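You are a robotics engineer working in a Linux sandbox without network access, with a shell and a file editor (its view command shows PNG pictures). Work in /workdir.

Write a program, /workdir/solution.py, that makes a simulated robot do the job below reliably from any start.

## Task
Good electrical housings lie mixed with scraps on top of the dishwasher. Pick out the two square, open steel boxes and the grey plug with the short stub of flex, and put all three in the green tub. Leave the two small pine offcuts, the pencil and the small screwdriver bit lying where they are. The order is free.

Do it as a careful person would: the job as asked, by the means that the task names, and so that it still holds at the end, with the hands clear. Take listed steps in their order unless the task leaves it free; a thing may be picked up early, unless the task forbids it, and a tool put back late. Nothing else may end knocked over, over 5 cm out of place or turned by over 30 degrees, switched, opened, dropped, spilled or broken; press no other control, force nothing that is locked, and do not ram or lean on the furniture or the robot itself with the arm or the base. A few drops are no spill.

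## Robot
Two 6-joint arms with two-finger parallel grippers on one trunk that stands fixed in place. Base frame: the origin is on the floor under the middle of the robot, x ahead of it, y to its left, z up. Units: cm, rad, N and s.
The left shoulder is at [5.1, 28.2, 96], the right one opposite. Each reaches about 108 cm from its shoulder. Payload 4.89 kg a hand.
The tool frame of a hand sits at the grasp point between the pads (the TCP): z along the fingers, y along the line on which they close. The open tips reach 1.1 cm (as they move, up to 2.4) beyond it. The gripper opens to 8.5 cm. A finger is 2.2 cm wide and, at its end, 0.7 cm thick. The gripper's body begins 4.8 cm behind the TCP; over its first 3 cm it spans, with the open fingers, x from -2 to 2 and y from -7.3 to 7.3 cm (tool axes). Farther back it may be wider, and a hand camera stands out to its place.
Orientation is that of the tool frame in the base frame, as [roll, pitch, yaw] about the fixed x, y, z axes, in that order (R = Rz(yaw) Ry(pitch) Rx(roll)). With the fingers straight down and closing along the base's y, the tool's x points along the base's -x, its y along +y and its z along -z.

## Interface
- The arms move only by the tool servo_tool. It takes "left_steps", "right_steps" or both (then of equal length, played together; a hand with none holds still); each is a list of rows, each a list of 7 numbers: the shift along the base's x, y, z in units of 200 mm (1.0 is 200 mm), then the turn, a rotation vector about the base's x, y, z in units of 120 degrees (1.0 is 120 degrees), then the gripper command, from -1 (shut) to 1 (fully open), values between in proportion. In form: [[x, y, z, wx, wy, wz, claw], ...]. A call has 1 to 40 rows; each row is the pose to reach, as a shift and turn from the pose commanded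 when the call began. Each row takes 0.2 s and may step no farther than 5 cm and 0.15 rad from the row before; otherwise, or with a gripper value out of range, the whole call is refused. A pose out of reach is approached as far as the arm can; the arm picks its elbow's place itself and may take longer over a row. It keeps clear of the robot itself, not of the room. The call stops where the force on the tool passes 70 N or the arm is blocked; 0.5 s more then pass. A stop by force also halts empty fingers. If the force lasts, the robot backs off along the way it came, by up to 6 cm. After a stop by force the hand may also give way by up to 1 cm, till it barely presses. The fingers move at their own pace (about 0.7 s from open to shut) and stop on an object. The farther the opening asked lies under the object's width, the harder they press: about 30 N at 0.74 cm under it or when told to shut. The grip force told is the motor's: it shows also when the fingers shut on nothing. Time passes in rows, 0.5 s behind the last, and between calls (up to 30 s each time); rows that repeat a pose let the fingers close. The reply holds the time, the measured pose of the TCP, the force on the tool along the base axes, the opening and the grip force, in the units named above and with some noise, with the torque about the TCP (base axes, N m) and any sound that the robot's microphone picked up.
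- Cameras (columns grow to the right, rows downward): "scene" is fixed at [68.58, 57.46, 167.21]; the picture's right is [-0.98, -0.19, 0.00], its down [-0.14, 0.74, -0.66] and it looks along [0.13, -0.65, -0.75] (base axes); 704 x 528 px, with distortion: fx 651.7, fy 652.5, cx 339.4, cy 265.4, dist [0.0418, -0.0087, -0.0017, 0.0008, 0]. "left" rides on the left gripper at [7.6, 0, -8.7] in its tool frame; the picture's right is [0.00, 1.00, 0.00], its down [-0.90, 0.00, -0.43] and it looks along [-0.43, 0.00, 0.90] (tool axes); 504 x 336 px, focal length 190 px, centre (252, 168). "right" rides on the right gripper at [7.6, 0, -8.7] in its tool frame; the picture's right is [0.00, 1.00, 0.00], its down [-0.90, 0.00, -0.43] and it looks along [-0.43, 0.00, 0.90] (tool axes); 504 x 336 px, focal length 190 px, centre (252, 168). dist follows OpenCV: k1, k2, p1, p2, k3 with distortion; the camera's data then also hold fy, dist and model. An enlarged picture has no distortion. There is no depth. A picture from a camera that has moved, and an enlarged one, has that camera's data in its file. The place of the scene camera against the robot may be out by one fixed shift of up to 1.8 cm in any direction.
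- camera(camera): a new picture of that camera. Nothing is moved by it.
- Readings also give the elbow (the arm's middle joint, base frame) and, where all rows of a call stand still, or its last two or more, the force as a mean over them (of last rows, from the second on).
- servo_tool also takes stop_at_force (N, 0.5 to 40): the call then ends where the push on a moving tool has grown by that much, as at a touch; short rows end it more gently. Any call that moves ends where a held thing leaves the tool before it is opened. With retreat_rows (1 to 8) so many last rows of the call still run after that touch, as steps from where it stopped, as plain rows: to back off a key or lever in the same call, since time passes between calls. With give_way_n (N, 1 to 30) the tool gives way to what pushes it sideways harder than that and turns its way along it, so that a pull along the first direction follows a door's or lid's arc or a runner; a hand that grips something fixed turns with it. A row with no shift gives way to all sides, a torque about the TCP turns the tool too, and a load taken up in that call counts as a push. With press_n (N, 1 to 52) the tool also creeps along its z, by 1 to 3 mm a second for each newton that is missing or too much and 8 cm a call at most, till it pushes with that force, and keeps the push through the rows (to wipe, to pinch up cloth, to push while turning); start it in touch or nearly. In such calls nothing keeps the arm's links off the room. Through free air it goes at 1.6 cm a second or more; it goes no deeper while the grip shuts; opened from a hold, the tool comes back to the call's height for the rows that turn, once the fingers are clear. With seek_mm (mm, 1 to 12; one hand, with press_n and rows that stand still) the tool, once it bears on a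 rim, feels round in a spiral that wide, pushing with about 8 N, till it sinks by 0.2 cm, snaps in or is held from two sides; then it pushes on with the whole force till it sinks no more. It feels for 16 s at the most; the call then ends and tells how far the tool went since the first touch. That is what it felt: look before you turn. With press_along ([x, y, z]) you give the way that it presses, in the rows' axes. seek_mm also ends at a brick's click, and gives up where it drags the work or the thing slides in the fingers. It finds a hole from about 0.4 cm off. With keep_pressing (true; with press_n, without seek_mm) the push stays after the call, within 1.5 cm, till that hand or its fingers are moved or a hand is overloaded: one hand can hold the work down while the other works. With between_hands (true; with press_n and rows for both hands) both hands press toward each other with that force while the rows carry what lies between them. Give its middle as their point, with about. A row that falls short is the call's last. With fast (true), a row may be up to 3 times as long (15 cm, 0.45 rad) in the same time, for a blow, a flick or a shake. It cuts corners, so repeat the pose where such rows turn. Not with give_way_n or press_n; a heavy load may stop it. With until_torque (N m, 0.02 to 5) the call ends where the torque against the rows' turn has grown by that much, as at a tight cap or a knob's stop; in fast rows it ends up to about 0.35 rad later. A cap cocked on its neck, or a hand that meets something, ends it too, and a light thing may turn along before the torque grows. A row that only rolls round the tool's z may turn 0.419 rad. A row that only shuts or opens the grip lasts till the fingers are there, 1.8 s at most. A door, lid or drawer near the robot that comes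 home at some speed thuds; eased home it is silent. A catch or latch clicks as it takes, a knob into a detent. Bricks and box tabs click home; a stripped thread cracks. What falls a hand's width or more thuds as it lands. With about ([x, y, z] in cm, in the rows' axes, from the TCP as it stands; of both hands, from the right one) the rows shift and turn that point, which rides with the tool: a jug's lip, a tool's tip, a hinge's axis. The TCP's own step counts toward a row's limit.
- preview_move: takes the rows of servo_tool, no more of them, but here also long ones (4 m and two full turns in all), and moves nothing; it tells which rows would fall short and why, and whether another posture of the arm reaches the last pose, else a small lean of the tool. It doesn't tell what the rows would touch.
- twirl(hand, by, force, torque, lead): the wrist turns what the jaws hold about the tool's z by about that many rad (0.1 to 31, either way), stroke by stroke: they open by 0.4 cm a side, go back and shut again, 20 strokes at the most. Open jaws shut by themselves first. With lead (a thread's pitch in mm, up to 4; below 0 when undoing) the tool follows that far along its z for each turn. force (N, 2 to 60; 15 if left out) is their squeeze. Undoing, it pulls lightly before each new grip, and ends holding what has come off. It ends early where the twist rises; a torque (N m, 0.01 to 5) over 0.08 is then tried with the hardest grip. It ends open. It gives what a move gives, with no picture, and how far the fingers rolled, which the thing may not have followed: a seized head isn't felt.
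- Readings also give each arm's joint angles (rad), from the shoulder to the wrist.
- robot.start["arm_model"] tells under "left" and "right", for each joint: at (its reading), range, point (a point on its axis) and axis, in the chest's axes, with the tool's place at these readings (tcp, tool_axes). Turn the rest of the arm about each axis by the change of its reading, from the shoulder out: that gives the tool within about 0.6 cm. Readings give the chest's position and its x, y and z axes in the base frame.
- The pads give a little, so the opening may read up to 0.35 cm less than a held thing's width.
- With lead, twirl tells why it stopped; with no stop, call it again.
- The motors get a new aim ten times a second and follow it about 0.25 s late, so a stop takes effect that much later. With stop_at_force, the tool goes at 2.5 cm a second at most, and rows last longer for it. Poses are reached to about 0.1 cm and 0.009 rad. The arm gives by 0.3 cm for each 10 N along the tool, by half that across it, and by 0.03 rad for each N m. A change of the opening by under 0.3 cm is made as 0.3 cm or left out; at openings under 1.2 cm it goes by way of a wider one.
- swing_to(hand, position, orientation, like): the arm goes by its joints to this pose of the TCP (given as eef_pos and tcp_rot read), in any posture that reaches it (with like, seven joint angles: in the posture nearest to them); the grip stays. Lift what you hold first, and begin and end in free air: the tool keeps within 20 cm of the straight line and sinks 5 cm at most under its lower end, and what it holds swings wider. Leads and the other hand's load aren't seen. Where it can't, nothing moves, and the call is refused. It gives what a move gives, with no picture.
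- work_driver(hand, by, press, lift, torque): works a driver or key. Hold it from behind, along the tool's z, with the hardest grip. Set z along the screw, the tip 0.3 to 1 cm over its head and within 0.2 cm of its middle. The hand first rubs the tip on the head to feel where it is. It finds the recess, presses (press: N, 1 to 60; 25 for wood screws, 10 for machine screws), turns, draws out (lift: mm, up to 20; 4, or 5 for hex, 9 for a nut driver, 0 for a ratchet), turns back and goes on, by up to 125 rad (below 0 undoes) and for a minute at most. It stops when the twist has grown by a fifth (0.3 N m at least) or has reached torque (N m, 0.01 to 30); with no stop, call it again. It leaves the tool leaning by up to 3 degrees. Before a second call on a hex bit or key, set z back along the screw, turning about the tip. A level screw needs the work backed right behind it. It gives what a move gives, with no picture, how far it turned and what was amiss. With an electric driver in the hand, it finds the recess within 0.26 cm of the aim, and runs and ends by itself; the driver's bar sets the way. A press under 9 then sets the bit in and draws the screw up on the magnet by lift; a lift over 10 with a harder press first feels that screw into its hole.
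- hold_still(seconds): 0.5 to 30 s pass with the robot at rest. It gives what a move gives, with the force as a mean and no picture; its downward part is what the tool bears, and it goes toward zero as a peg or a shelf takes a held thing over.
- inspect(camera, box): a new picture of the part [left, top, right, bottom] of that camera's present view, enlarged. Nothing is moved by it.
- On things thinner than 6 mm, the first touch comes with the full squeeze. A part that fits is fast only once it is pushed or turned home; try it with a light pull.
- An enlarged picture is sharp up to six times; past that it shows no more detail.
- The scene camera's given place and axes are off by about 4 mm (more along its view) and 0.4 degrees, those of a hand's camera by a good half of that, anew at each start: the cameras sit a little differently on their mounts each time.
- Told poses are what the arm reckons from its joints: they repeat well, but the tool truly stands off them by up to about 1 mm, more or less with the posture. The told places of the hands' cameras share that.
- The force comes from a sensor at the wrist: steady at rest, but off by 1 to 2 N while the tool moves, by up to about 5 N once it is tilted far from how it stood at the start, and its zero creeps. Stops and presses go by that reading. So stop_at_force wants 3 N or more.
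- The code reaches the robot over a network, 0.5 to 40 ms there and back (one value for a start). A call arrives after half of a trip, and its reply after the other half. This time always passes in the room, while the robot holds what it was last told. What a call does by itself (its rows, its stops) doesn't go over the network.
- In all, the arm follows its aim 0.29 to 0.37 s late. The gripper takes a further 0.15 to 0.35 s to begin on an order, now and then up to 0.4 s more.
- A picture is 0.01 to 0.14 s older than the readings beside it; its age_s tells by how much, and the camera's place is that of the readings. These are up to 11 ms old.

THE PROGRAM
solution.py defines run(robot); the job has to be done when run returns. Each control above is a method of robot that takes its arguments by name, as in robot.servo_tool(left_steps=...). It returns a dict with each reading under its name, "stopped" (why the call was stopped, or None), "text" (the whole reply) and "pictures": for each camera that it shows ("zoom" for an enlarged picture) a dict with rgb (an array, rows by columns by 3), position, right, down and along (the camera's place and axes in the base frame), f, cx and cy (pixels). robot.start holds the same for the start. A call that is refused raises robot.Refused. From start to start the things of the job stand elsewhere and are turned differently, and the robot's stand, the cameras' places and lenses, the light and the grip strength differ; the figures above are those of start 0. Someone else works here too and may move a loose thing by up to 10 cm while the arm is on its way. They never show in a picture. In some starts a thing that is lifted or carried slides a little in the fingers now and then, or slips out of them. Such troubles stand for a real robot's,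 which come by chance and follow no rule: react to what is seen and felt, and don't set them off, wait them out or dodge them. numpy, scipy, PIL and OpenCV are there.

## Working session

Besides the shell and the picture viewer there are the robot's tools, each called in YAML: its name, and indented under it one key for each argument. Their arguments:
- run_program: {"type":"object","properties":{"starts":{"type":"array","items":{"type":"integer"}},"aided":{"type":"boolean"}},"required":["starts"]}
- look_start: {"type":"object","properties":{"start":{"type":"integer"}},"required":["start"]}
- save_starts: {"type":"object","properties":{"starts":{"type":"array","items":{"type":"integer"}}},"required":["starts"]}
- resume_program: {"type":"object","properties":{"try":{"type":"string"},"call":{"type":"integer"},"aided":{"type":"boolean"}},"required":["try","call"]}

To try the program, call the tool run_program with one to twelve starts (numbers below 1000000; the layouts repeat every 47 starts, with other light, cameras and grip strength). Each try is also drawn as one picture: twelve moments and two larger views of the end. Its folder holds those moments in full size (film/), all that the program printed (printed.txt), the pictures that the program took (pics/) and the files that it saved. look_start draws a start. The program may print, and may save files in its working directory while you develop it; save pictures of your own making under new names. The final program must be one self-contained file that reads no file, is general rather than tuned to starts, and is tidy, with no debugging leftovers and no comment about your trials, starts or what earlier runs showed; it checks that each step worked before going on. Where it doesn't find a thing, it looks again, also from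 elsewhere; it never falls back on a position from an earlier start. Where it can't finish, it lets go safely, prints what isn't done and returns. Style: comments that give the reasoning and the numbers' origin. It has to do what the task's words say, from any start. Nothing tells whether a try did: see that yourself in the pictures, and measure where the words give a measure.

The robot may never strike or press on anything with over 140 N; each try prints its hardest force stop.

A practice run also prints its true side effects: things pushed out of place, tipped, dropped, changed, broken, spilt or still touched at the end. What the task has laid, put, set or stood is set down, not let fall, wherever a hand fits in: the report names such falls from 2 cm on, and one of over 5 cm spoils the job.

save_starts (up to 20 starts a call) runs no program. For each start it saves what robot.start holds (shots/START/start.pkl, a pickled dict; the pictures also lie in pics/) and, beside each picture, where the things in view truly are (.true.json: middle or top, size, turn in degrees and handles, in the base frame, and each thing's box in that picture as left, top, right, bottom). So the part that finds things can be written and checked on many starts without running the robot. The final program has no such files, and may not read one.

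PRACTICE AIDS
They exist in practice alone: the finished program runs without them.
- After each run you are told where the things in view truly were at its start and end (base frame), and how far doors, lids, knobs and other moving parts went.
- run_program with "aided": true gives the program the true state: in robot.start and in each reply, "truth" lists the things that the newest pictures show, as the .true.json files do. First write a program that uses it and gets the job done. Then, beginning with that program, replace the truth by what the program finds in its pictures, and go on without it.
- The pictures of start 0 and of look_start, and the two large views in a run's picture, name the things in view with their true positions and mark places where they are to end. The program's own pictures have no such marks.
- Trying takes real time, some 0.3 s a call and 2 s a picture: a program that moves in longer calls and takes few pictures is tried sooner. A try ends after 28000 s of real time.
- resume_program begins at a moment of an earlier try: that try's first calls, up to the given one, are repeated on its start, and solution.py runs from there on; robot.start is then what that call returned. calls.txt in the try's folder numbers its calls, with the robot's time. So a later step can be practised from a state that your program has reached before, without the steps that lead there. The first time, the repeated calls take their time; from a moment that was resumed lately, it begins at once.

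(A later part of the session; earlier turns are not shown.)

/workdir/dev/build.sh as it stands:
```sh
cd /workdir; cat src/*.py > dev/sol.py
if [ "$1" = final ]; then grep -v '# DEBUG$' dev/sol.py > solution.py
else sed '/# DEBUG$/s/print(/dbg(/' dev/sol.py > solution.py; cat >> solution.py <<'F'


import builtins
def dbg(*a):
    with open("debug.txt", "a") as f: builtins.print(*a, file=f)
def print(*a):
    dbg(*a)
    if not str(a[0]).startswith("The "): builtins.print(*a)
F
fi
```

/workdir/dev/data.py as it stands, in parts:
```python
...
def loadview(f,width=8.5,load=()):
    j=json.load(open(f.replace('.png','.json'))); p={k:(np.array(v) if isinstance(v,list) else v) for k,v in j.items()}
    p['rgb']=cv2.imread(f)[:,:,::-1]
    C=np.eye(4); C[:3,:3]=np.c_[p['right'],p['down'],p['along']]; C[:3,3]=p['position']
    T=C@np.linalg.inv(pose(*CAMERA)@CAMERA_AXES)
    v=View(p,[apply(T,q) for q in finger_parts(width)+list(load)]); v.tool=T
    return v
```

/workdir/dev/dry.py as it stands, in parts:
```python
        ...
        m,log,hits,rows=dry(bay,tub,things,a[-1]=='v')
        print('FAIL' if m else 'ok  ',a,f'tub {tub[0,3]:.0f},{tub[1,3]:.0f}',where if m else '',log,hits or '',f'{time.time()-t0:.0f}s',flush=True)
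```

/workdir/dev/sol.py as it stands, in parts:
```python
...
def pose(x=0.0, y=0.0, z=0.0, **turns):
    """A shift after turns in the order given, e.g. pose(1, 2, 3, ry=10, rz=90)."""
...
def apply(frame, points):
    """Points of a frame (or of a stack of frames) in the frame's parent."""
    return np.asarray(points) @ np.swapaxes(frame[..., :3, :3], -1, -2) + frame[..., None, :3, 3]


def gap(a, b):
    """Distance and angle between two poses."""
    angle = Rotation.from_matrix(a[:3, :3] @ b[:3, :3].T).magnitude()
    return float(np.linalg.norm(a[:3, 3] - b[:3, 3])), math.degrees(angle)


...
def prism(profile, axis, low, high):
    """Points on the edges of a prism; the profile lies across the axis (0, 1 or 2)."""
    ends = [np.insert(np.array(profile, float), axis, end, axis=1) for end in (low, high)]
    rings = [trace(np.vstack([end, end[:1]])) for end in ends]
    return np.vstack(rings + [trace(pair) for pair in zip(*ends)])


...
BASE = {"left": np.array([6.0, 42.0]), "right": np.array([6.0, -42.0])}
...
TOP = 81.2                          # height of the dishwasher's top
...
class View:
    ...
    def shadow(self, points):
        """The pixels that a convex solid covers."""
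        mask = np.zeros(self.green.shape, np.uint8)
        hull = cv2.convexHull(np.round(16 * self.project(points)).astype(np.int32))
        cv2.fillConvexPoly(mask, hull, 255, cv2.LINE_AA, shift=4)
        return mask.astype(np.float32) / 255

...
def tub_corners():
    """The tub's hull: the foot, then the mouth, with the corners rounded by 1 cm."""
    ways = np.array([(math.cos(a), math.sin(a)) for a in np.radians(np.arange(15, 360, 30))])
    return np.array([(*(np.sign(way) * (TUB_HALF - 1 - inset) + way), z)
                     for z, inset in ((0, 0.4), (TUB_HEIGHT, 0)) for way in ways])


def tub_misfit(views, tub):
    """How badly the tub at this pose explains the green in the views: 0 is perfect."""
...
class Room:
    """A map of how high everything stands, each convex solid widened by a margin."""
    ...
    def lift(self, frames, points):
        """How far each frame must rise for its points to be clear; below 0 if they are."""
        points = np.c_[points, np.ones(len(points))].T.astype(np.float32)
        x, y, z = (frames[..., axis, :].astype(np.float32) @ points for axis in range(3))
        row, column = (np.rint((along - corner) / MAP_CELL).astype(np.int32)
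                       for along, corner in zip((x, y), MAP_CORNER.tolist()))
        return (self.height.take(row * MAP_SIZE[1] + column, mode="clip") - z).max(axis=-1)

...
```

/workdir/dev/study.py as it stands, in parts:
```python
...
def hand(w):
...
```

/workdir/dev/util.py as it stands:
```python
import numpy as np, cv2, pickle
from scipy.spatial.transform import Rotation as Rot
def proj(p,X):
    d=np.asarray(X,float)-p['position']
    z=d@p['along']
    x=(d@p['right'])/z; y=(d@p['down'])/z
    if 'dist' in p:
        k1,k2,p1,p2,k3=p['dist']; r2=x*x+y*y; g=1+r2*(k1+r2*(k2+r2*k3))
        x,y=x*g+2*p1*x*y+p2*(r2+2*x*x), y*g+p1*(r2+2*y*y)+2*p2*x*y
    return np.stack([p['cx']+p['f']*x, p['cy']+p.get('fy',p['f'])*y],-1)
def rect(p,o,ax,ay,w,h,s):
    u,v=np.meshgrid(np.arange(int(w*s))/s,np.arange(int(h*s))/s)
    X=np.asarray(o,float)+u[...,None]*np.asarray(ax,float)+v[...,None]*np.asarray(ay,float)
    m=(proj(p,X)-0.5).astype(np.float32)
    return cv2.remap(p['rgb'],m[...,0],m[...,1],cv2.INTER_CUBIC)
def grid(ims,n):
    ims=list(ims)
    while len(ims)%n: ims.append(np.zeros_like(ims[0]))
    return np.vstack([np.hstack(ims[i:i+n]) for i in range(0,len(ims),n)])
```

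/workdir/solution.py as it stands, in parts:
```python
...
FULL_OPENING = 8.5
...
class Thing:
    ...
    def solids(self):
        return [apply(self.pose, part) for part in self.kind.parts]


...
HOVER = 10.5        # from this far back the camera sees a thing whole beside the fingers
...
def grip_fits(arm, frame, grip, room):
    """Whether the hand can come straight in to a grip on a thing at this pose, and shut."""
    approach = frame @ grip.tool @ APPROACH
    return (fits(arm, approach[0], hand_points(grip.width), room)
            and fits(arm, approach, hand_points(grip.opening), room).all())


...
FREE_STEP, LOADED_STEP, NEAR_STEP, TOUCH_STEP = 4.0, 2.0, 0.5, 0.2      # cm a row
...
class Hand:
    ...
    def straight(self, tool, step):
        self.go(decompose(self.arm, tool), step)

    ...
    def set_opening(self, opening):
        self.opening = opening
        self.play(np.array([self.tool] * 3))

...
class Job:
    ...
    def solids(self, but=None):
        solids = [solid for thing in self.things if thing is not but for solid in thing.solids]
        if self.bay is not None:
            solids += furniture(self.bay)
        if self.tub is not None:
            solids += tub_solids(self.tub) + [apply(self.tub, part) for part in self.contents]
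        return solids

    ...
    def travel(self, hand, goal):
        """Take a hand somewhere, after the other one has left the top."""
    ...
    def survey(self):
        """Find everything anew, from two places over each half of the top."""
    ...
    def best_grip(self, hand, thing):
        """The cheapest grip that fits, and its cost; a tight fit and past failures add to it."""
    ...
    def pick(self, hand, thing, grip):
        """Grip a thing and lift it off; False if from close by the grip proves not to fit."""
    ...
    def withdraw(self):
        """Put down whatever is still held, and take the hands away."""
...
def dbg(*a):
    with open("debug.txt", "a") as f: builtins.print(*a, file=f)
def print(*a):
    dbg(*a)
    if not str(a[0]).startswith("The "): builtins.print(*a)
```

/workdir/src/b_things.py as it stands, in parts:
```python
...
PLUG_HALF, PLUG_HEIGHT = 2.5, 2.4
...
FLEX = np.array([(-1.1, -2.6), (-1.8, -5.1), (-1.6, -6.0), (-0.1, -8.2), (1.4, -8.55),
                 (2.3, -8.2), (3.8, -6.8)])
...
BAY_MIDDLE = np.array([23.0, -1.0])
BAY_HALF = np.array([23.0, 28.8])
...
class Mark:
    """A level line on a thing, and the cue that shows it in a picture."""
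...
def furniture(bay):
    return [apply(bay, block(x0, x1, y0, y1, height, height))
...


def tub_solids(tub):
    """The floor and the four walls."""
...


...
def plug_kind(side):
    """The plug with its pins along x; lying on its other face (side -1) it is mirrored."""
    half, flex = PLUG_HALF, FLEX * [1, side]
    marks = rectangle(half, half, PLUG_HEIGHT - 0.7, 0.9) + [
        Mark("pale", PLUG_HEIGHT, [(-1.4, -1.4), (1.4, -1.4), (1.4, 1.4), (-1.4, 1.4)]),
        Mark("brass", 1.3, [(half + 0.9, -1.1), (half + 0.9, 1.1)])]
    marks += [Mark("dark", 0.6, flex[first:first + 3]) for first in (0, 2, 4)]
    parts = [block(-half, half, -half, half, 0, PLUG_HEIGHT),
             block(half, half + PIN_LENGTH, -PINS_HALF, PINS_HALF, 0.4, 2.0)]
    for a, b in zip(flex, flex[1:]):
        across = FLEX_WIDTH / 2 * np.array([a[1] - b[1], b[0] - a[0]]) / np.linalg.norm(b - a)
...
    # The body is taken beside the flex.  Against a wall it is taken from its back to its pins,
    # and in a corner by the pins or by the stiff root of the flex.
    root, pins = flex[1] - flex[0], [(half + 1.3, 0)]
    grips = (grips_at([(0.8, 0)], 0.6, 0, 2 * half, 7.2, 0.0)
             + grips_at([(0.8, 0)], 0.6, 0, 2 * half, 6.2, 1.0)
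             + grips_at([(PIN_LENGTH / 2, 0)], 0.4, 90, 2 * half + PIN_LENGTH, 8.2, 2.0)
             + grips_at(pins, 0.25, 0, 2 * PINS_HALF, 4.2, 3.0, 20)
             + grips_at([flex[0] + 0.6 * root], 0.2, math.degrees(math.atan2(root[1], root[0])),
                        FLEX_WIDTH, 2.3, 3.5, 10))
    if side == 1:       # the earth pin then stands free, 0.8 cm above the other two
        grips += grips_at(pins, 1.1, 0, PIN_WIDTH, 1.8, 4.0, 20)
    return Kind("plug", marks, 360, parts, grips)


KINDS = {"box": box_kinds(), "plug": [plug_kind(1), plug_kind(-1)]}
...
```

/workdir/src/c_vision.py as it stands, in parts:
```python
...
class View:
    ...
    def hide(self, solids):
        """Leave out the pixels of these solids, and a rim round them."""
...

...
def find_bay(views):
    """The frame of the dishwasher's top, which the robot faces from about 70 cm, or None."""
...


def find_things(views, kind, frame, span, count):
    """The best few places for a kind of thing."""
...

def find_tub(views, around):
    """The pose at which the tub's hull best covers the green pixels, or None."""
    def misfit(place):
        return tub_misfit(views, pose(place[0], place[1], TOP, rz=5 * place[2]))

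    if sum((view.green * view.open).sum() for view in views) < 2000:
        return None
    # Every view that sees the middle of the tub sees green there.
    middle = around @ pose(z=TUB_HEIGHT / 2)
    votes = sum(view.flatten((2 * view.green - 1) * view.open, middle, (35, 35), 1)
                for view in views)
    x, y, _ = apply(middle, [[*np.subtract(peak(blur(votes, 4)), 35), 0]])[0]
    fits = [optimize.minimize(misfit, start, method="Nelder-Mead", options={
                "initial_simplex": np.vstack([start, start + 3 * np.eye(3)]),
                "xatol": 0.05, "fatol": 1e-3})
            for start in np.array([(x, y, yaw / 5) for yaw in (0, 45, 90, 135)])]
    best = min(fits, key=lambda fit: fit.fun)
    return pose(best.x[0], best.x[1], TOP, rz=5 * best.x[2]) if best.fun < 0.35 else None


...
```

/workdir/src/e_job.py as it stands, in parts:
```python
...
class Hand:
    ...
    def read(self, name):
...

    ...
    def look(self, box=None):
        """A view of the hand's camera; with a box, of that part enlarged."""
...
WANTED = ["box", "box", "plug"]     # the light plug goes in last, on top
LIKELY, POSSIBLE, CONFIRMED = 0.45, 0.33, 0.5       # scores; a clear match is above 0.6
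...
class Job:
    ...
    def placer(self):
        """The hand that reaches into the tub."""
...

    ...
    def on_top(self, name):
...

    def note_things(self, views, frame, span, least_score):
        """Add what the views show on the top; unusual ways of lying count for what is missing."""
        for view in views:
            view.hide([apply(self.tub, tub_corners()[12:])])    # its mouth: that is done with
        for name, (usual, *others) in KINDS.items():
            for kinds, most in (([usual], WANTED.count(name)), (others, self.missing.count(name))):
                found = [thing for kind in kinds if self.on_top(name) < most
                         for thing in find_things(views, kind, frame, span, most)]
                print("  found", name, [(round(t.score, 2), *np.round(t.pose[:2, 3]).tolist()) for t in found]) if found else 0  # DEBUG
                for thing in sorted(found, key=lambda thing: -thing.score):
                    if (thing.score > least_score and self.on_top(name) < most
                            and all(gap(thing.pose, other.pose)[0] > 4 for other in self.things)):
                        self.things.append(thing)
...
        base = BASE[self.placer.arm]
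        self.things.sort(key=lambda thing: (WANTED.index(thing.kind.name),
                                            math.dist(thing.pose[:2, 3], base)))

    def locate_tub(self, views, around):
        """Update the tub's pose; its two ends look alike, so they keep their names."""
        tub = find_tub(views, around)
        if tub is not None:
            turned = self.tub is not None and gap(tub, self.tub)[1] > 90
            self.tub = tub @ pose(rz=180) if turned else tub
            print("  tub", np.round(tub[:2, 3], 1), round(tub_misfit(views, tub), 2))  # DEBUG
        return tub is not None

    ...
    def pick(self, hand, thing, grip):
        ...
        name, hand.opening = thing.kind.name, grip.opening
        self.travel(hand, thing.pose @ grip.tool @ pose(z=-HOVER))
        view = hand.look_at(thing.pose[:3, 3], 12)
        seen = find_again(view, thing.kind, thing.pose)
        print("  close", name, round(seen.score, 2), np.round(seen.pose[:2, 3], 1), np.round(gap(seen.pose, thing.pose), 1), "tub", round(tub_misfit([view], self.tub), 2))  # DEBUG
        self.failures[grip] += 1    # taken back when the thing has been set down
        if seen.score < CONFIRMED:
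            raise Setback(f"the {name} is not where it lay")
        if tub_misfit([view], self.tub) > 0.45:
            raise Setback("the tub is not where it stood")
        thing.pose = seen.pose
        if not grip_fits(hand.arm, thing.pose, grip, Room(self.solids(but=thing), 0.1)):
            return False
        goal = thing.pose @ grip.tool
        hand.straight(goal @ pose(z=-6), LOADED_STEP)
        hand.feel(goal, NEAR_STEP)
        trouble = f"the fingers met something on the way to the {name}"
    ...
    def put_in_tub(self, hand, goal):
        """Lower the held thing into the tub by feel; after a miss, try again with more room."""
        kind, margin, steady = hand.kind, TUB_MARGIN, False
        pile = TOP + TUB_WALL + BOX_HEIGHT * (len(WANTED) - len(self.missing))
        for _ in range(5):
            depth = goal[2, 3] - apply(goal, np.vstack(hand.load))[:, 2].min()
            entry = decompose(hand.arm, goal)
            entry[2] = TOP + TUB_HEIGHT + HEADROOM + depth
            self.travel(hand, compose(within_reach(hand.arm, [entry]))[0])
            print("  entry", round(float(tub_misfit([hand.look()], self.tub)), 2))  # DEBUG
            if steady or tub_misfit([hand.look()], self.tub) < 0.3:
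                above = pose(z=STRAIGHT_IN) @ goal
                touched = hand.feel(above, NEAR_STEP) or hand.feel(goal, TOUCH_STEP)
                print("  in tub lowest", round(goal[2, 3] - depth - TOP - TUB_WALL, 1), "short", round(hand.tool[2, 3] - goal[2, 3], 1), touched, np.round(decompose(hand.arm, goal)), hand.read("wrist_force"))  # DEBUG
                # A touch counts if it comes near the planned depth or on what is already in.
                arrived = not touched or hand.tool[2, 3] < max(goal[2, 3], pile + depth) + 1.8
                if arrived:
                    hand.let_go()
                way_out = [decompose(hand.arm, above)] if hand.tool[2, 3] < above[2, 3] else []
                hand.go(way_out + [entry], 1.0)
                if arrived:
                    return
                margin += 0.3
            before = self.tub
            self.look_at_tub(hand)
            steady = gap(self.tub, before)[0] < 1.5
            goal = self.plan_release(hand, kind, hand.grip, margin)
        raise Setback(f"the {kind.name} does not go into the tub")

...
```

```bash
cd /workdir; cut -c1-170 runs/017_start18/debug.txt | sed -n '14,70p'; echo; cut -c1-150 runs/017_start17/debug.txt | grep -B2 -A8 "Looking"; grep -h "in tub" runs/017*/debug.txt | awk '{printf "%s+%s ", $4,$6}'; echo; grep -h entry runs/017*/debug.txt | awk '{printf "%s ",$2}'; echo; grep -h close runs/017*/debug.txt | awk '{printf "%s/%s ",$3,$NF}'
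```

```text
  choose box [np.float64(0.54), np.float64(0.02)]
  close box 0.9 [73.3 15.3] [0.4 0. ] tub 0.1
  shut 0.27 27.4 [0.1, -0.2, 0.1]
  entry 0.07
  in tub lowest 0.4 short 0.0 False [94. 12. 87.  1. -8. 11.] [0.2, -0.3, -0.8]
  tub [94.3 12. ] 0.09
  inside 1 59.28
The box is in the tub.
  choose box [np.float64(0.01), np.float64(2.51)]
  close box 0.88 [ 89.7 -25.2] [0.3 0. ] tub 0.0
  shut 0.27 27.3 [-0.5, -0.6, 2.2]
  laid [80.8  2.8] 0.48 [0.1, 0.1, 1.5]
  choose box [np.float64(0.0), np.float64(0.02)]
  close box 0.9 [80.4  2.6] [0.4 0. ] tub 0.02
  shut 0.27 27.7 [0.3, -0.3, 0.3]
  entry 0.14
  in tub lowest 1.8 short 1.0 True [  94.   11.   89.  -14.   -7. -169.] [0.3, -0.2, 0.7]
  tub [94.2 12. ] 0.11
  inside 3 36.36
The box is in the tub.
  choose plug [np.float64(0.0), np.float64(1.02)]
  close plug 0.88 [ 75.2 -21.4] [0.1 5. ] tub 0.02
  shut 5.13 31.4 [0.2, -0.7, 0.7]
  slip [ 74. -22.  86.] [ 79. -14.  98.] 1.97 stopped in row 10 (left hand): the held thing left the tool; the commanded pose is now the measured one None
Looking again, as the plug slipped from the left hand.
  tub [94.5 12.7] 0.05
  found box [(0.22, 70.0, -1.0), (0.16, 70.0, -5.0)]
  found plug [(0.46, 99.0, 26.0)]
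  choose plug [inf, inf]
Looking again, as no hand can grip the plug.
  tub [94.5 12.7] 0.04
  found box [(0.22, 69.0, -2.0), (0.16, 88.0, -18.0)]
  found plug [(0.35, 89.0, -19.0)]
  found plug [(0.46, 90.0, -19.0)]
  choose plug [np.float64(0.04), inf]
  close plug 0.61 [ 89.6 -19.3] [0.3 2. ] tub 0.0
  shut 5.03 31.6 [-0.1, -0.4, 1.2]
  laid [80.8  0.8] 0.0 [0.1, 0.4, 1.4]
  choose plug [np.float64(0.03), np.float64(0.04)]
  close plug 0.6 [81.1  0.9] [0.4 0. ] tub 0.11
  shut 5.03 31.8 [0.7, -0.3, 0.5]
  entry 0.12
  in tub lowest 3.5 short 1.6 True [94. 11. 89. -5. -8.  0.] [1.1, -1.2, 1.2]
  tub [93.9 13.8] 0.13
  inside 1 57.72
The plug is in the tub.
  tub [94.3 13.8] 0.06
  found box [(0.22, 70.0, -2.0), (0.16, 70.0, -5.0)]
  found plug [(0.25, 95.0, 26.0)]
Both boxes and the plug are in the tub.

  choose box [np.float64(1.03), np.float64(0.04)]
  close box 0.89 [77.5 16.6] [0.2 1. ] tub 0.56
Looking again, as the tub is not where it stood.
  tub [101.9  17.4] 0.05
  found box [(0.9, 77.0, 17.0), (0.78, 96.0, -16.0)]
  found plug [(0.79, 81.0, -15.0)]
  choose box [np.float64(1.03), np.float64(0.05)]
  close box 0.9 [77.2 16.9] [0.3 1. ] tub 0.09
  shut 0.29 21.4 [-0.6, -0.1, 0.3]
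  entry 0.03
  in tub lowest -0.0 short 0.1 False [106.  17.  89.   3. -39.  93.] [-0.7, 1.0, 1.2]
-0.0+0.6 1.9+0.8 3.5+0.0 0.0+0.0 3.4+-0.0 3.5+2.9 0.6+0.0 3.1+0.1 4.2+2.2 0.0+0.0 3.5+0.0 3.5+3.3 0.0+-0.0 2.4+0.7 3.5+3.3 -0.0+0.1 1.2+0.5 1.2+4.2 0.4+0.0 1.8+1.0 3.5+1.6 0.7+0.0 4.5+0.0 4.6+2.2 -0.0+-0.0 2.4+0.1 3.5+1.8 0.0+0.1 2.1+0.2 2.9+3.4 0.0+0.1 2.0+1.1 3.5+0.1 
0.04 0.14 0.19 0.03 0.1 0.1 0.08 0.1 0.09 0.06 0.15 0.15 0.05 0.11 0.13 0.03 0.09 0.11 0.07 0.14 0.12 0.02 0.03 0.05 0.05 0.24 0.07 0.05 0.09 0.1 0.02 0.14 0.11 
0.86/0.07 0.91/0.04 0.91/0.0 0.87/0.03 0.87/0.0 0.88/0.08 0.89/0.0 0.83/0.07 0.87/0.0 0.85/0.0 0.89/0.12 0.87/0.0 0.91/0.04 0.82/0.0 0.92/0.05 0.9/0.0 0.91/0.1 0.89/0.0 0.88/0.69 0.9/0.26 0.85/0.09 0.93/0.1 0.92/0.07 0.88/0.0 0.89/0.56 0.9/0.09 0.9/0.0 0.89/0.32 0.77/0.09 0.89/0.16 0.9/0.1 0.88/0.0 0.9/0.02 0.88/0.02 0.61/0.0 0.6/0.11 0.88/0.33 0.82/0.03 0.86/0.0 0.93/0.0 0.88/0.39 0.86/0.06 0.8/0.31 0.93/0.0 0.9/0.0 0.89/0.53 0.91/0.13 0.91/0.36 0.71/0.0 0.86/0.23 0.82/0.27 0.91/0.0 0.85/0.09 0.9/0.1 
```

View /workdir/runs/017_start13/film.png

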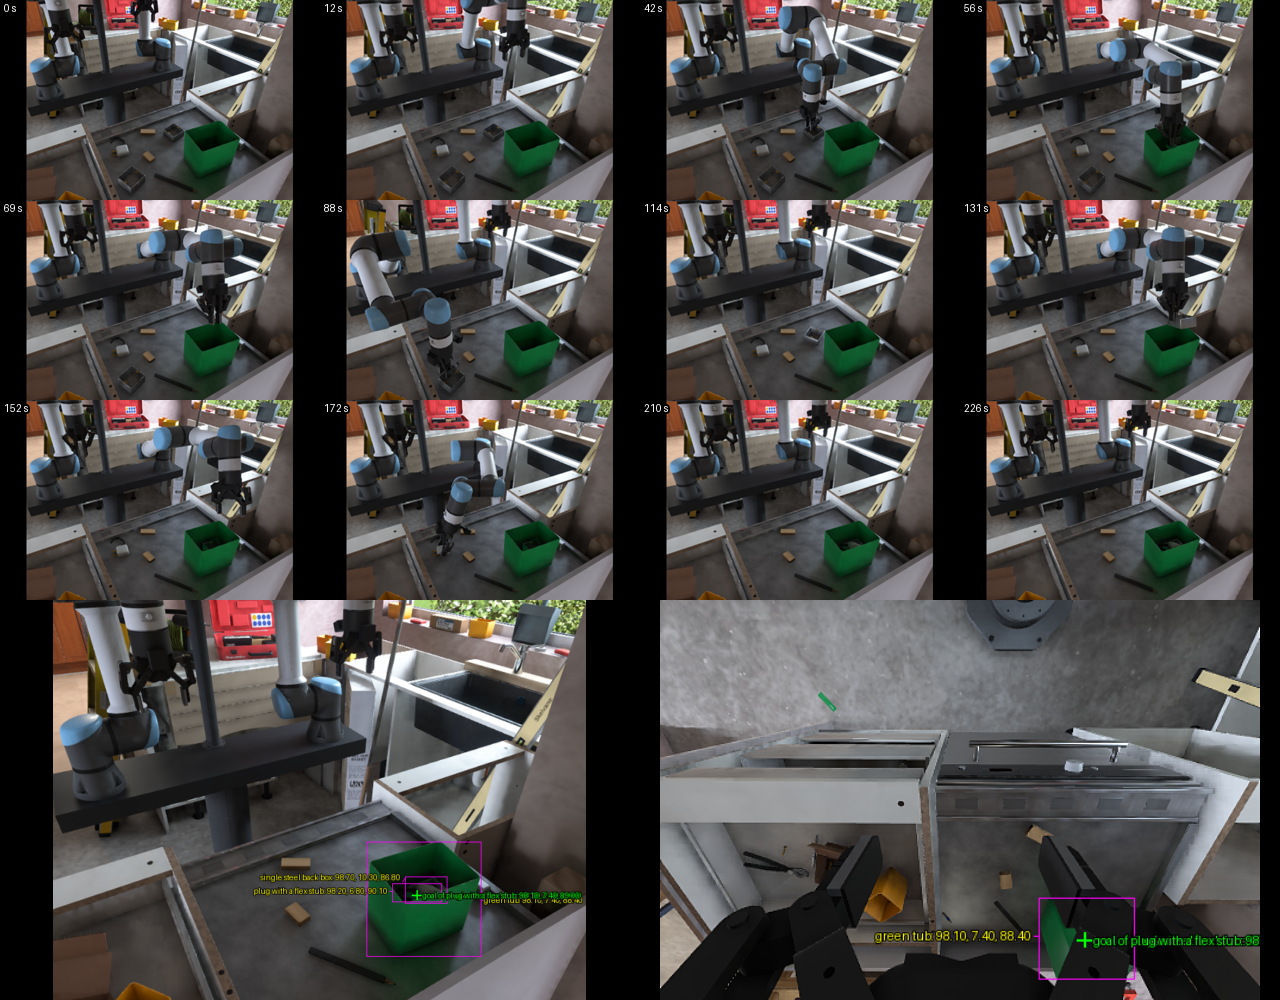

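```bash
cd /workdir/dev; cat > q9.py <<'E'
from p1 import *
from util import grid
ims=[]
def close(run):
    return [(f,v) for f,v in ((f,loadview(f,2.8)) for f in sorted(glob.glob(f'../runs/{run}/pics/*_zoom.png'))) if v.picture['position'][2]<110]
C=close('017_start18'); print([f[-12:-9] for f,v in C])
for f,v in C[-2:]: ims.append(v.picture['rgb'][:,:,::-1].copy())
S=[v for v in (loadview(f) for f in sorted(glob.glob('../runs/017_start18/pics/*_zoom.png'))) if abs(v.picture['f']-285)<.5]
ims.append(S[-7].picture['rgb'][:,:,::-1].copy())
for f,v in close('017_start17')[:2]+close('017_start0')[:1]:
    im=v.picture['rgb'][:,:,::-1].copy(); tub=pose(101.7,17.1,TOP,rz=2) if '17/' in f[12:] else pose(102.1,16.9,TOP,rz=-7)
    sh=v.shadow(apply(tub,tub_corners()))>.5; im[sh&(v.green==0)&(v.open>0),2]=150; im[~sh&(v.green>0)&(v.open>0),0]=255; ims.append(im); print(f,tub_misfit([v],tub))
cv2.imwrite('v.png',grid(ims,3))
E
OMP_NUM_THREADS=1 python q9.py
```

```text
['019', '041', '064', '080', '102', '134', '147']
../runs/017_start17/pics/019_zoom.png 0.28203723
../runs/017_start17/pics/034_zoom.png 0.08365583
../runs/017_start0/pics/017_zoom.png 0.030034645
```

View /workdir/dev/v.png

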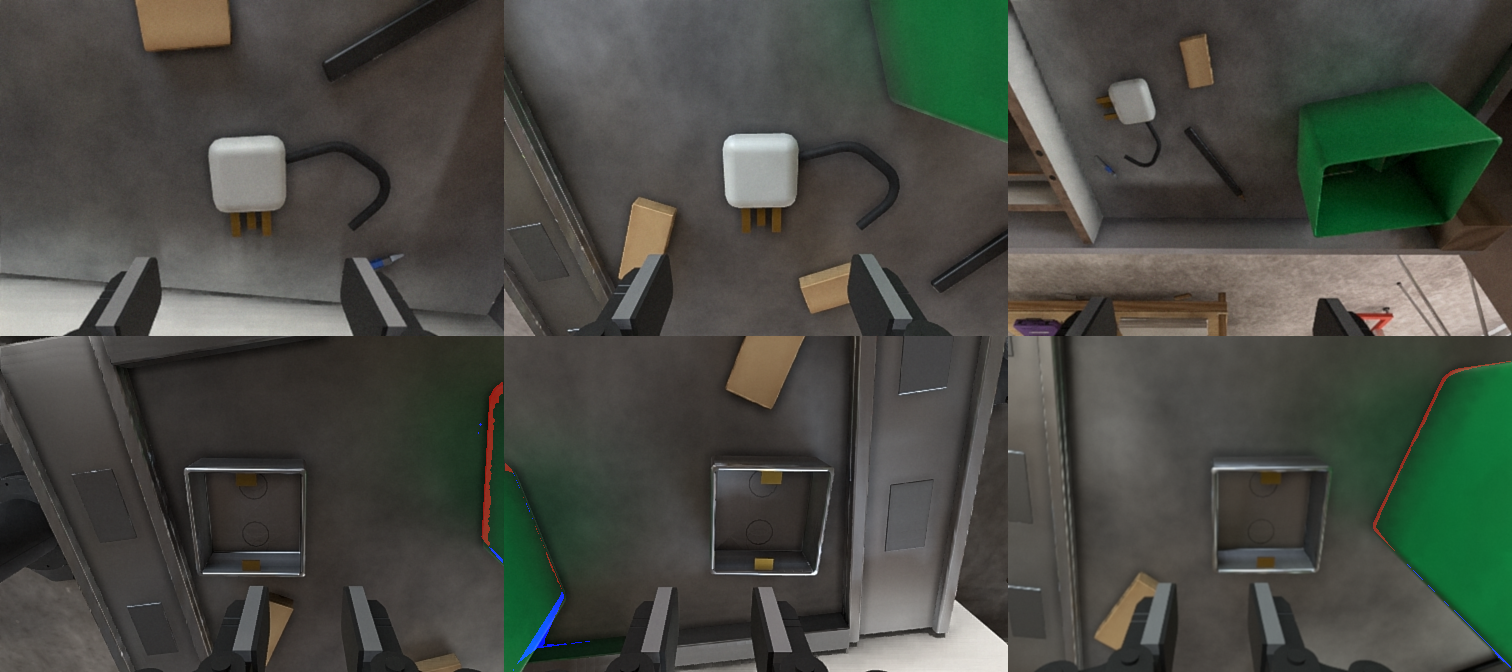

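```bash
cd /workdir; python - <<'E'
p='src/b_things.py'; s=open(p).read()
s=s.replace('''    half, flex = PLUG_HALF, FLEX * [1, side]
''','''    half, flex = PLUG_HALF, FLEX * [1, side]
    flex_height = PLUG_HEIGHT / 2 - 0.55 * side
''')
s=s.replace('Mark("dark", 0.6,','Mark("dark", flex_height,')
s=s.replace("parts.append(prism([a - across, b - across, b + across, a + across], 2, 0, 1.1))",
"""parts.append(prism([a - across, b - across, b + across, a + across], 2,
                           flex_height - 0.5, flex_height + 0.5))""")
open(p,'w').write(s)

p='src/c_vision.py'; s=open(p).read()
s=s.replace('''def find_tub(views, around):''','''def tub_unmoved(view, tub):
    """Whether a view agrees with the tub's pose, give or take the error of the cameras."""
    shifts = itertools.product((-0.7, 0, 0.7), repeat=2)
    return min(tub_misfit([view], pose(x, y) @ tub) for x, y in shifts) < 0.3


def find_tub(views, around):''')
open(p,'w').write(s)

p='src/e_job.py'; s=open(p).read()
s=s.replace("if tub_misfit([view], self.tub) > 0.45:","if not tub_unmoved(view, self.tub):")
s=s.replace("if steady or tub_misfit([hand.look()], self.tub) < 0.3:","if steady or tub_unmoved(hand.look(), self.tub):")
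a=s.index('    def note_things'); b=s.index('    def locate_tub')
s=s[:a]+'''    def note_things(self, views, frame, span, least_score):
        """Add what the views show on the top; unusual ways of lying count for what is missing."""
        for view in views:
            view.hide([apply(self.tub, tub_corners()[12:])])    # its mouth: that is done with
        found = [thing for name, (usual, *others) in KINDS.items()
                 for kind in [usual] + (others if name in self.missing else [])
                 for thing in find_things(views, kind, frame, span, WANTED.count(name) + 1)]
        # The pale bracket and the rails can look like a part of a thing; none lies in them.
        fixed = Room(furniture(self.bay)[1:] + tub_solids(self.tub), 0.5)
        found = [thing for thing in found if fixed.lift(thing.pose, [(0, 0, 0)]) < 0.1]
        print("  found", [(t.kind.name[0] + str(KINDS[t.kind.name].index(t.kind)), round(t.score, 2), *np.round(t.pose[:2, 3]).astype(int).tolist()) for t in found if t.score > 0.3])  # DEBUG
        # A box that shows its lugs is upright, though its rim alone may score higher.
        found.sort(key=lambda thing: 0.1 * thing.kind.least_cost - thing.score)
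        for thing in found:
            name = thing.kind.name
            if (thing.score > least_score and self.on_top(name) < WANTED.count(name)
                    and all(gap(thing.pose, other.pose)[0] > 4 for other in self.things)):
                self.things.append(thing)
                self.missing += [name] * (self.on_top(name) - self.missing.count(name))
        base = BASE[self.placer.arm]
        self.things.sort(key=lambda thing: (WANTED.index(thing.kind.name),
                                            math.dist(thing.pose[:2, 3], base)))

'''+s[b:]
open(p,'w').write(s)
E
bash dev/build.sh; cd dev; cat > q10.py <<'E'
from p1 import *
for d in [x for a in sys.argv[1:] for x in sorted(glob.glob('../runs/'+a))]:
    S=[v for v in (loadview(f) for f in sorted(glob.glob(d+'/pics/*_zoom.png'))) if abs(v.picture['f']-285)<.5]
    bay=None
    for i in range(0,len(S)-3,4):
        V=S[i:i+4]; t0=time.time()
        if bay is None: bay=find_bay(V)
        tub=find_tub(V,bay@pose(*BAY_MIDDLE))
        J=Job.__new__(Job); J.bay,J.tub,J.things,J.missing=bay,tub,[],list(WANTED); J.hands=[type('H',(),{'arm':'left'})]
        print(d[8:],i//4,end=''); J.note_things(V,bay@pose(*BAY_MIDDLE),BAY_HALF,LIKELY)
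        print('     ->',[t.kind.name[0]+str(KINDS[t.kind.name].index(t.kind)) for t in J.things],f'{time.time()-t0:.0f}s',flush=True)
E
export OMP_NUM_THREADS=1; python q10.py 017_start18 016_start12 > d1.txt 2>&1 & python q10.py 016_start5 017_start7 > d2.txt 2>&1; wait; cat d1.txt d2.txt
```

```text
017_start18 0  found [('b0', 0.93, 75, 17), ('b0', 0.79, 90, -25), ('b1', 0.9, 75, 17), ('b1', 0.75, 90, -25), ('b2', 0.31, 74, 15), ('b2', 0.31, 72, 19), ('p0', 0.77, 75, -21), ('p1', 0.53, 75, -21)]
     -> ['b0', 'b0', 'p0'] 13s
017_start18 1  found [('b0', 0.93, 73, 15), ('b0', 0.79, 90, -25), ('b1', 0.9, 73, 15), ('b1', 0.74, 90, -25), ('p0', 0.77, 75, -21), ('p1', 0.54, 75, -22)]
     -> ['b0', 'b0', 'p0'] 10s
017_start18 2  found [('p0', 0.36, 89, -19), ('p1', 0.68, 90, -19)]
     -> ['p1'] 10s
017_start18 3  found [('p0', 0.35, 89, -19), ('p1', 0.68, 90, -19)]
     -> ['p1'] 10s
017_start18 4  found []
     -> [] 10s
016_start12 0  found [('b0', 0.75, 84, 13), ('b0', 0.48, 97, -18), ('b1', 0.75, 84, 13), ('b1', 0.54, 97, -18), ('b2', 0.3, 74, 31), ('b2', 0.3, 83, 12), ('b2', 0.3, 82, 8), ('p0', 0.64, 77, -17), ('p1', 0.4, 77, -17)]
     -> ['b0', 'b0', 'p0'] 12s
016_start12 1  found [('b0', 0.75, 84, 13), ('b0', 0.48, 98, -19), ('b1', 0.75, 84, 13), ('b1', 0.55, 97, -18), ('b2', 0.3, 74, 30), ('b2', 0.31, 83, 12), ('b2', 0.31, 82, 8), ('p0', 0.63, 77, -17), ('p1', 0.39, 77, -17)]
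     -> ['b0', 'b0', 'p0'] 10s
016_start12 2  found [('b2', 0.31, 74, 30)]
     -> [] 12s
016_start5 0  found [('b0', 0.91, 73, 16), ('b0', 0.82, 92, -24), ('b1', 0.87, 72, 16), ('b1', 0.78, 92, -23), ('b1', 0.35, 70, -26), ('b2', 0.53, 69, -25), ('b2', 0.38, 70, 12), ('p0', 0.88, 70, -25), ('p1', 0.5, 70, -25)]
     -> ['b0', 'b0', 'p0'] 12s
016_start5 1  found [('p0', 0.86, 71, -16), ('p1', 0.53, 71, -16)]
     -> ['p0'] 12s
016_start5 2  found []
     -> [] 11s
017_start7 0  found [('b0', 0.9, 76, 20), ('b0', 0.87, 84, -15), ('b1', 0.86, 77, 20), ('b1', 0.81, 84, -15), ('b1', 0.34, 70, 23), ('b2', 0.37, 75, 18), ('b2', 0.37, 75, 22), ('b2', 0.37, 71, -20), ('p0', 0.87, 70, -21), ('p1', 0.49, 70, -21)]
     -> ['b0', 'b0', 'p0'] 12s
017_start7 1  found [('b0', 0.67, 85, -13), ('b1', 0.64, 85, -13), ('b1', 0.34, 70, -19), ('b1', 0.36, 70, -26), ('b2', 0.37, 71, -20), ('b2', 0.31, 70, -26), ('p0', 0.84, 70, -21), ('p1', 0.48, 70, -21)]
     -> ['b0', 'p0'] 10s
017_start7 2  found []
     -> [] 10s
```

```bash
cd /workdir; cat > dev/x3.py <<'E'

job_run = run
def run(robot):
    """Stage a bad landing, then do the ordinary job."""
    job = Job(robot)
    job.survey()
    key = tuple(np.round(robot.start["left_eef_pos"][:2], 1))
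    rng = np.random.default_rng(int(abs(key[0] * 1000 + key[1] * 10)) + SEED)
    scraps = sorted(job.scraps, key=lambda s: -cv2.contourArea(s[:, :2].astype(np.float32)))[:3]
    scraps.sort(key=lambda s: s[:, 0].mean())       # two offcuts, then the pencil
    plans = [(job.things[0], 0), (job.things[-1], 1)] if rng.random() < .5 else [(job.things[0], 1), (job.things[-1], 0)]
    for thing, which in plans:
        try:
            hand = min(job.hands, key=lambda h: job.best_grip(h, thing)[1])
            grip = job.best_grip(hand, thing)[0]
            room = Room(job.solids(but=thing), 1.0)
            for _ in range(500):
                a = rng.uniform(0, 6.28); r = rng.uniform(2, 4.0) * (1 if thing.kind.name == "box" else .8)
                c = scraps[which][:, :2].mean(0) + r * np.array([np.cos(a), np.sin(a)])
                if RAIL and which == 0: c = job.bay[:2, 3] + [rng.uniform(-3, 2.5), rng.uniform(-12, 12)]
                frame = pose(*c, TOP + 2.1, rz=rng.uniform(0, 360))
                if grip_fits(hand.arm, frame, grip, room) and room.lift(frame, np.vstack(thing.kind.parts)) < 0: break
            job.pick(hand, thing, grip)
            job.travel(hand, pose(z=3) @ frame @ grip.tool); hand.straight(frame @ grip.tool, .5)
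            hand.kind = None; hand.set_opening(FULL_OPENING if grip.width > 2 else 5)
            job.things.append(Thing(thing.kind, frame, 1))
            hand.straight(hand.tool @ pose(z=-HOVER), LOADED_STEP)
        except Setback as e:
            builtins.print("staging:", e)
    job.withdraw()
    r = robot.camera(camera="scene")
    builtins.print("staged", [(t["name"][:6], t["centre"], t["tilt"]) for t in r["truth"] if t["tilt"] or t["centre"][2] > 83.2 and "tub" not in t["name"] and "dish" not in t["name"]])
    robot.start = {**robot.start, **job.hands[0].reading, **{k: v for k, v in job.hands[1].reading.items()}}
    last = robot.hold_still(seconds=0.5)
    robot.start = {**robot.start, **last}
    dbg("==== job")
    job_run(robot)
E
bash dev/build.sh; (echo; echo "SEED, RAIL = 0, False"; cat dev/x3.py) >> solution.py
```

```text
(no output)
```

run_program:
  starts: [48,49,50,54,57]
  aided: true

```text
start 48: the program ran to its end; ended at 299 s after 120 calls; force stops 0; side effects: none; picture: runs/018_start48/film.png
truly, at the start (base frame, cm): single steel back box middle [76.1, 11.7, 82.9], turned 22.0 degrees; green tub middle [93.1, 10.0, 88.4], turned 91.0 degrees; single steel back box middle [86.1, -19.7, 82.9], turned 101.0 degrees; plug with a flex stub middle [76.2, -21.5, 82.4], turned 10.0 degrees
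truly, at the end (base frame, cm): single steel back box middle [93.3, 12.8, 83.3], turned 1.0 degrees; green tub middle [93.1, 9.8, 88.4], turned 91.0 degrees; single steel back box middle [93.5, 12.2, 86.8], turned -178.0 degrees; plug with a flex stub middle [93.3, 7.6, 89.7], turned 4.0 degrees
truly, parts that move: built-in dishwasher program dial turns from 0 (shut) to 240 (open) degrees: 0 at the start, 0 to 0 on the way, 0 at the end; top peninsula drawer slides from 0 (shut) to 400 (open) mm: 0 at the start, 0 to 0 on the way, 0 at the end; built-in dishwasher door turns from 0 (shut) to 88 (open) degrees: -0 at the start, -0 to -0 on the way, -0 at the end
staging: the fingers did not close on the box
staged [('plug w', [68.3, -6.6, 83.8], 1)]
Both boxes and the plug are in the tub.

start 49: the program ran to its end; ended at 330 s after 123 calls; force stops 0; side effects: none; picture: runs/018_start49/film.png
truly, at the start (base frame, cm): single steel back box middle [78.2, 21.2, 82.9], turned 21.0 degrees; green tub middle [99.7, 15.9, 88.4], turned 29.0 degrees; single steel back box middle [99.2, -13.2, 82.9], turned -13.0 degrees; plug with a flex stub middle [71.4, -12.3, 82.4], turned -147.0 degrees
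truly, at the end (base frame, cm): single steel back box middle [103.7, 17.3, 83.3], turned 118.0 degrees; green tub middle [99.7, 15.9, 88.4], turned 29.0 degrees; single steel back box middle [95.9, 14.4, 83.3], turned -58.0 degrees; plug with a flex stub middle [100.3, 16.0, 86.6], turned -72.0 degrees
truly, parts that move: built-in dishwasher power button slides from 0 (shut) to 2 (open) mm: -0 at the start, -0 to -0 on the way, -0 at the end; built-in dishwasher program dial turns from 0 (shut) to 240 (open) degrees: 0 at the start, 0 to 0 on the way, 0 at the end; built-in dishwasher start button slides from 0 (shut) to 2 (open) mm: -0 at the start, -0 to -0 on the way, -0 at the end; built-in dishwasher door turns from 0 (shut) to 88 (open) degrees: -0 at the start, -0 to -0 on the way, -0 at the end
staging: the box slipped from the left hand
staging: the fingers did not close on the plug
staged [('single', [71.7, 0.0, 84.0], 14)]
Both boxes and the plug are in the tub.

start 50: the program ran to its end; ended at 299 s after 119 calls; force stops 0; side effects: none; picture: runs/018_start50/film.png
truly, at the start (base frame, cm): single steel back box middle [74.9, 24.1, 82.9], turned -125.0 degrees; green tub middle [91.9, 15.2, 88.4], turned -82.0 degrees; single steel back box middle [91.1, -20.0, 82.9], turned -167.0 degrees; plug with a flex stub middle [73.5, -17.8, 82.4], turned 5.0 degrees
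truly, at the end (base frame, cm): single steel back box middle [91.8, 10.6, 83.3], turned -172.0 degrees; green tub middle [91.9, 15.0, 88.4], turned -82.0 degrees; single steel back box middle [91.2, 18.0, 84.9], turned 8.0 degrees; plug with a flex stub middle [92.7, 12.2, 88.0], turned 26.0 degrees
truly, parts that move: built-in dishwasher program dial turns from 0 (shut) to 240 (open) degrees: 0 at the start, 0 to 0 on the way, 0 at the end; top peninsula drawer slides from 0 (shut) to 400 (open) mm: 0 at the start, 0 to 0 on the way, 0 at the end; built-in dishwasher door turns from 0 (shut) to 88 (open) degrees: -0 at the start, -0 to -0 on the way, -0 at the end
staging: the fingers did not close on the box
staging: a move was refused (row 1 steps farther than a row can; nothing moved)
staged []
Both boxes and the plug are in the tub.

start 54: the program ran to its end; ended at 432 s after 165 calls; force stops 0; side effects: none; picture: runs/018_start54/film.png
truly, at the start (base frame, cm): single steel back box middle [76.2, 20.2, 82.9], turned -94.0 degrees; green tub middle [98.4, 12.8, 88.4], turned 16.0 degrees; single steel back box middle [84.0, -15.6, 82.9], turned -5.0 degrees; plug with a flex stub middle [71.6, -24.2, 82.4], turned 17.0 degrees
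truly, at the end (base frame, cm): single steel back box middle [101.9, 14.1, 83.3], turned -74.0 degrees; green tub middle [98.4, 12.8, 88.4], turned 16.0 degrees; single steel back box middle [94.9, 10.9, 83.3], turned 106.0 degrees; plug with a flex stub middle [98.4, 13.5, 86.6], turned -84.0 degrees
truly, parts that move: built-in dishwasher program dial turns from 0 (shut) to 240 (open) degrees: 0 at the start, 0 to 0 on the way, 0 at the end; top peninsula drawer slides from 0 (shut) to 400 (open) mm: 0 at the start, 0 to 0 on the way, 0 at the end; built-in dishwasher door turns from 0 (shut) to 88 (open) degrees: -0 at the start, -0 to -0 on the way, -0 at the end
staging: the box slipped from the left hand
staged [('plug w', [77.8, -2.9, 83.0], 8)]
Looking again, as the box slipped from the left hand.
Looking again, as the box slipped from the left hand.
Looking again, as the box slipped from the left hand.
Both boxes and the plug are in the tub.

start 57: the program ran to its end; ended at 510 s after 194 calls; force stops 0; side effects: none; picture: runs/018_start57/film.png
truly, at the start (base frame, cm): single steel back box middle [76.4, 20.5, 82.9], turned -94.0 degrees; green tub middle [90.5, 12.9, 88.4], turned 94.0 degrees; single steel back box middle [95.9, -22.1, 82.9], turned 112.0 degrees; plug with a flex stub middle [76.9, -14.1, 82.4], turned 113.0 degrees
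truly, at the end (base frame, cm): single steel back box middle [89.0, 17.0, 83.3], turned 7.0 degrees; green tub middle [90.5, 12.9, 88.4], turned 95.0 degrees; single steel back box middle [90.8, 9.1, 83.3], turned 7.0 degrees; plug with a flex stub middle [89.1, 13.4, 86.6], turned 0.0 degrees
truly, parts that move: built-in dishwasher program dial turns from 0 (shut) to 240 (open) degrees: 0 at the start, 0 to 0 on the way, 0 at the end; built-in dishwasher door turns from 0 (shut) to 88 (open) degrees: -0 at the start, -0 to -0 on the way, -0 at the end; top peninsula drawer slides from 0 (shut) to 400 (open) mm: 0 at the start, 0 to 0 on the way, 0 at the end
staged [('single', [79.7, 2.4, 84.1], 14), ('plug w', [87.1, -3.2, 83.4], 20)]
Looking again, as no hand can grip the plug.
Looking again, as the plug is not where it lay.
Looking again, as no hand can grip the plug.
Looking again, as no hand can grip the plug.
Looking again, as no hand can grip the plug.
Looking again, as no hand can grip the plug.
Both boxes and the plug are in the tub.
```

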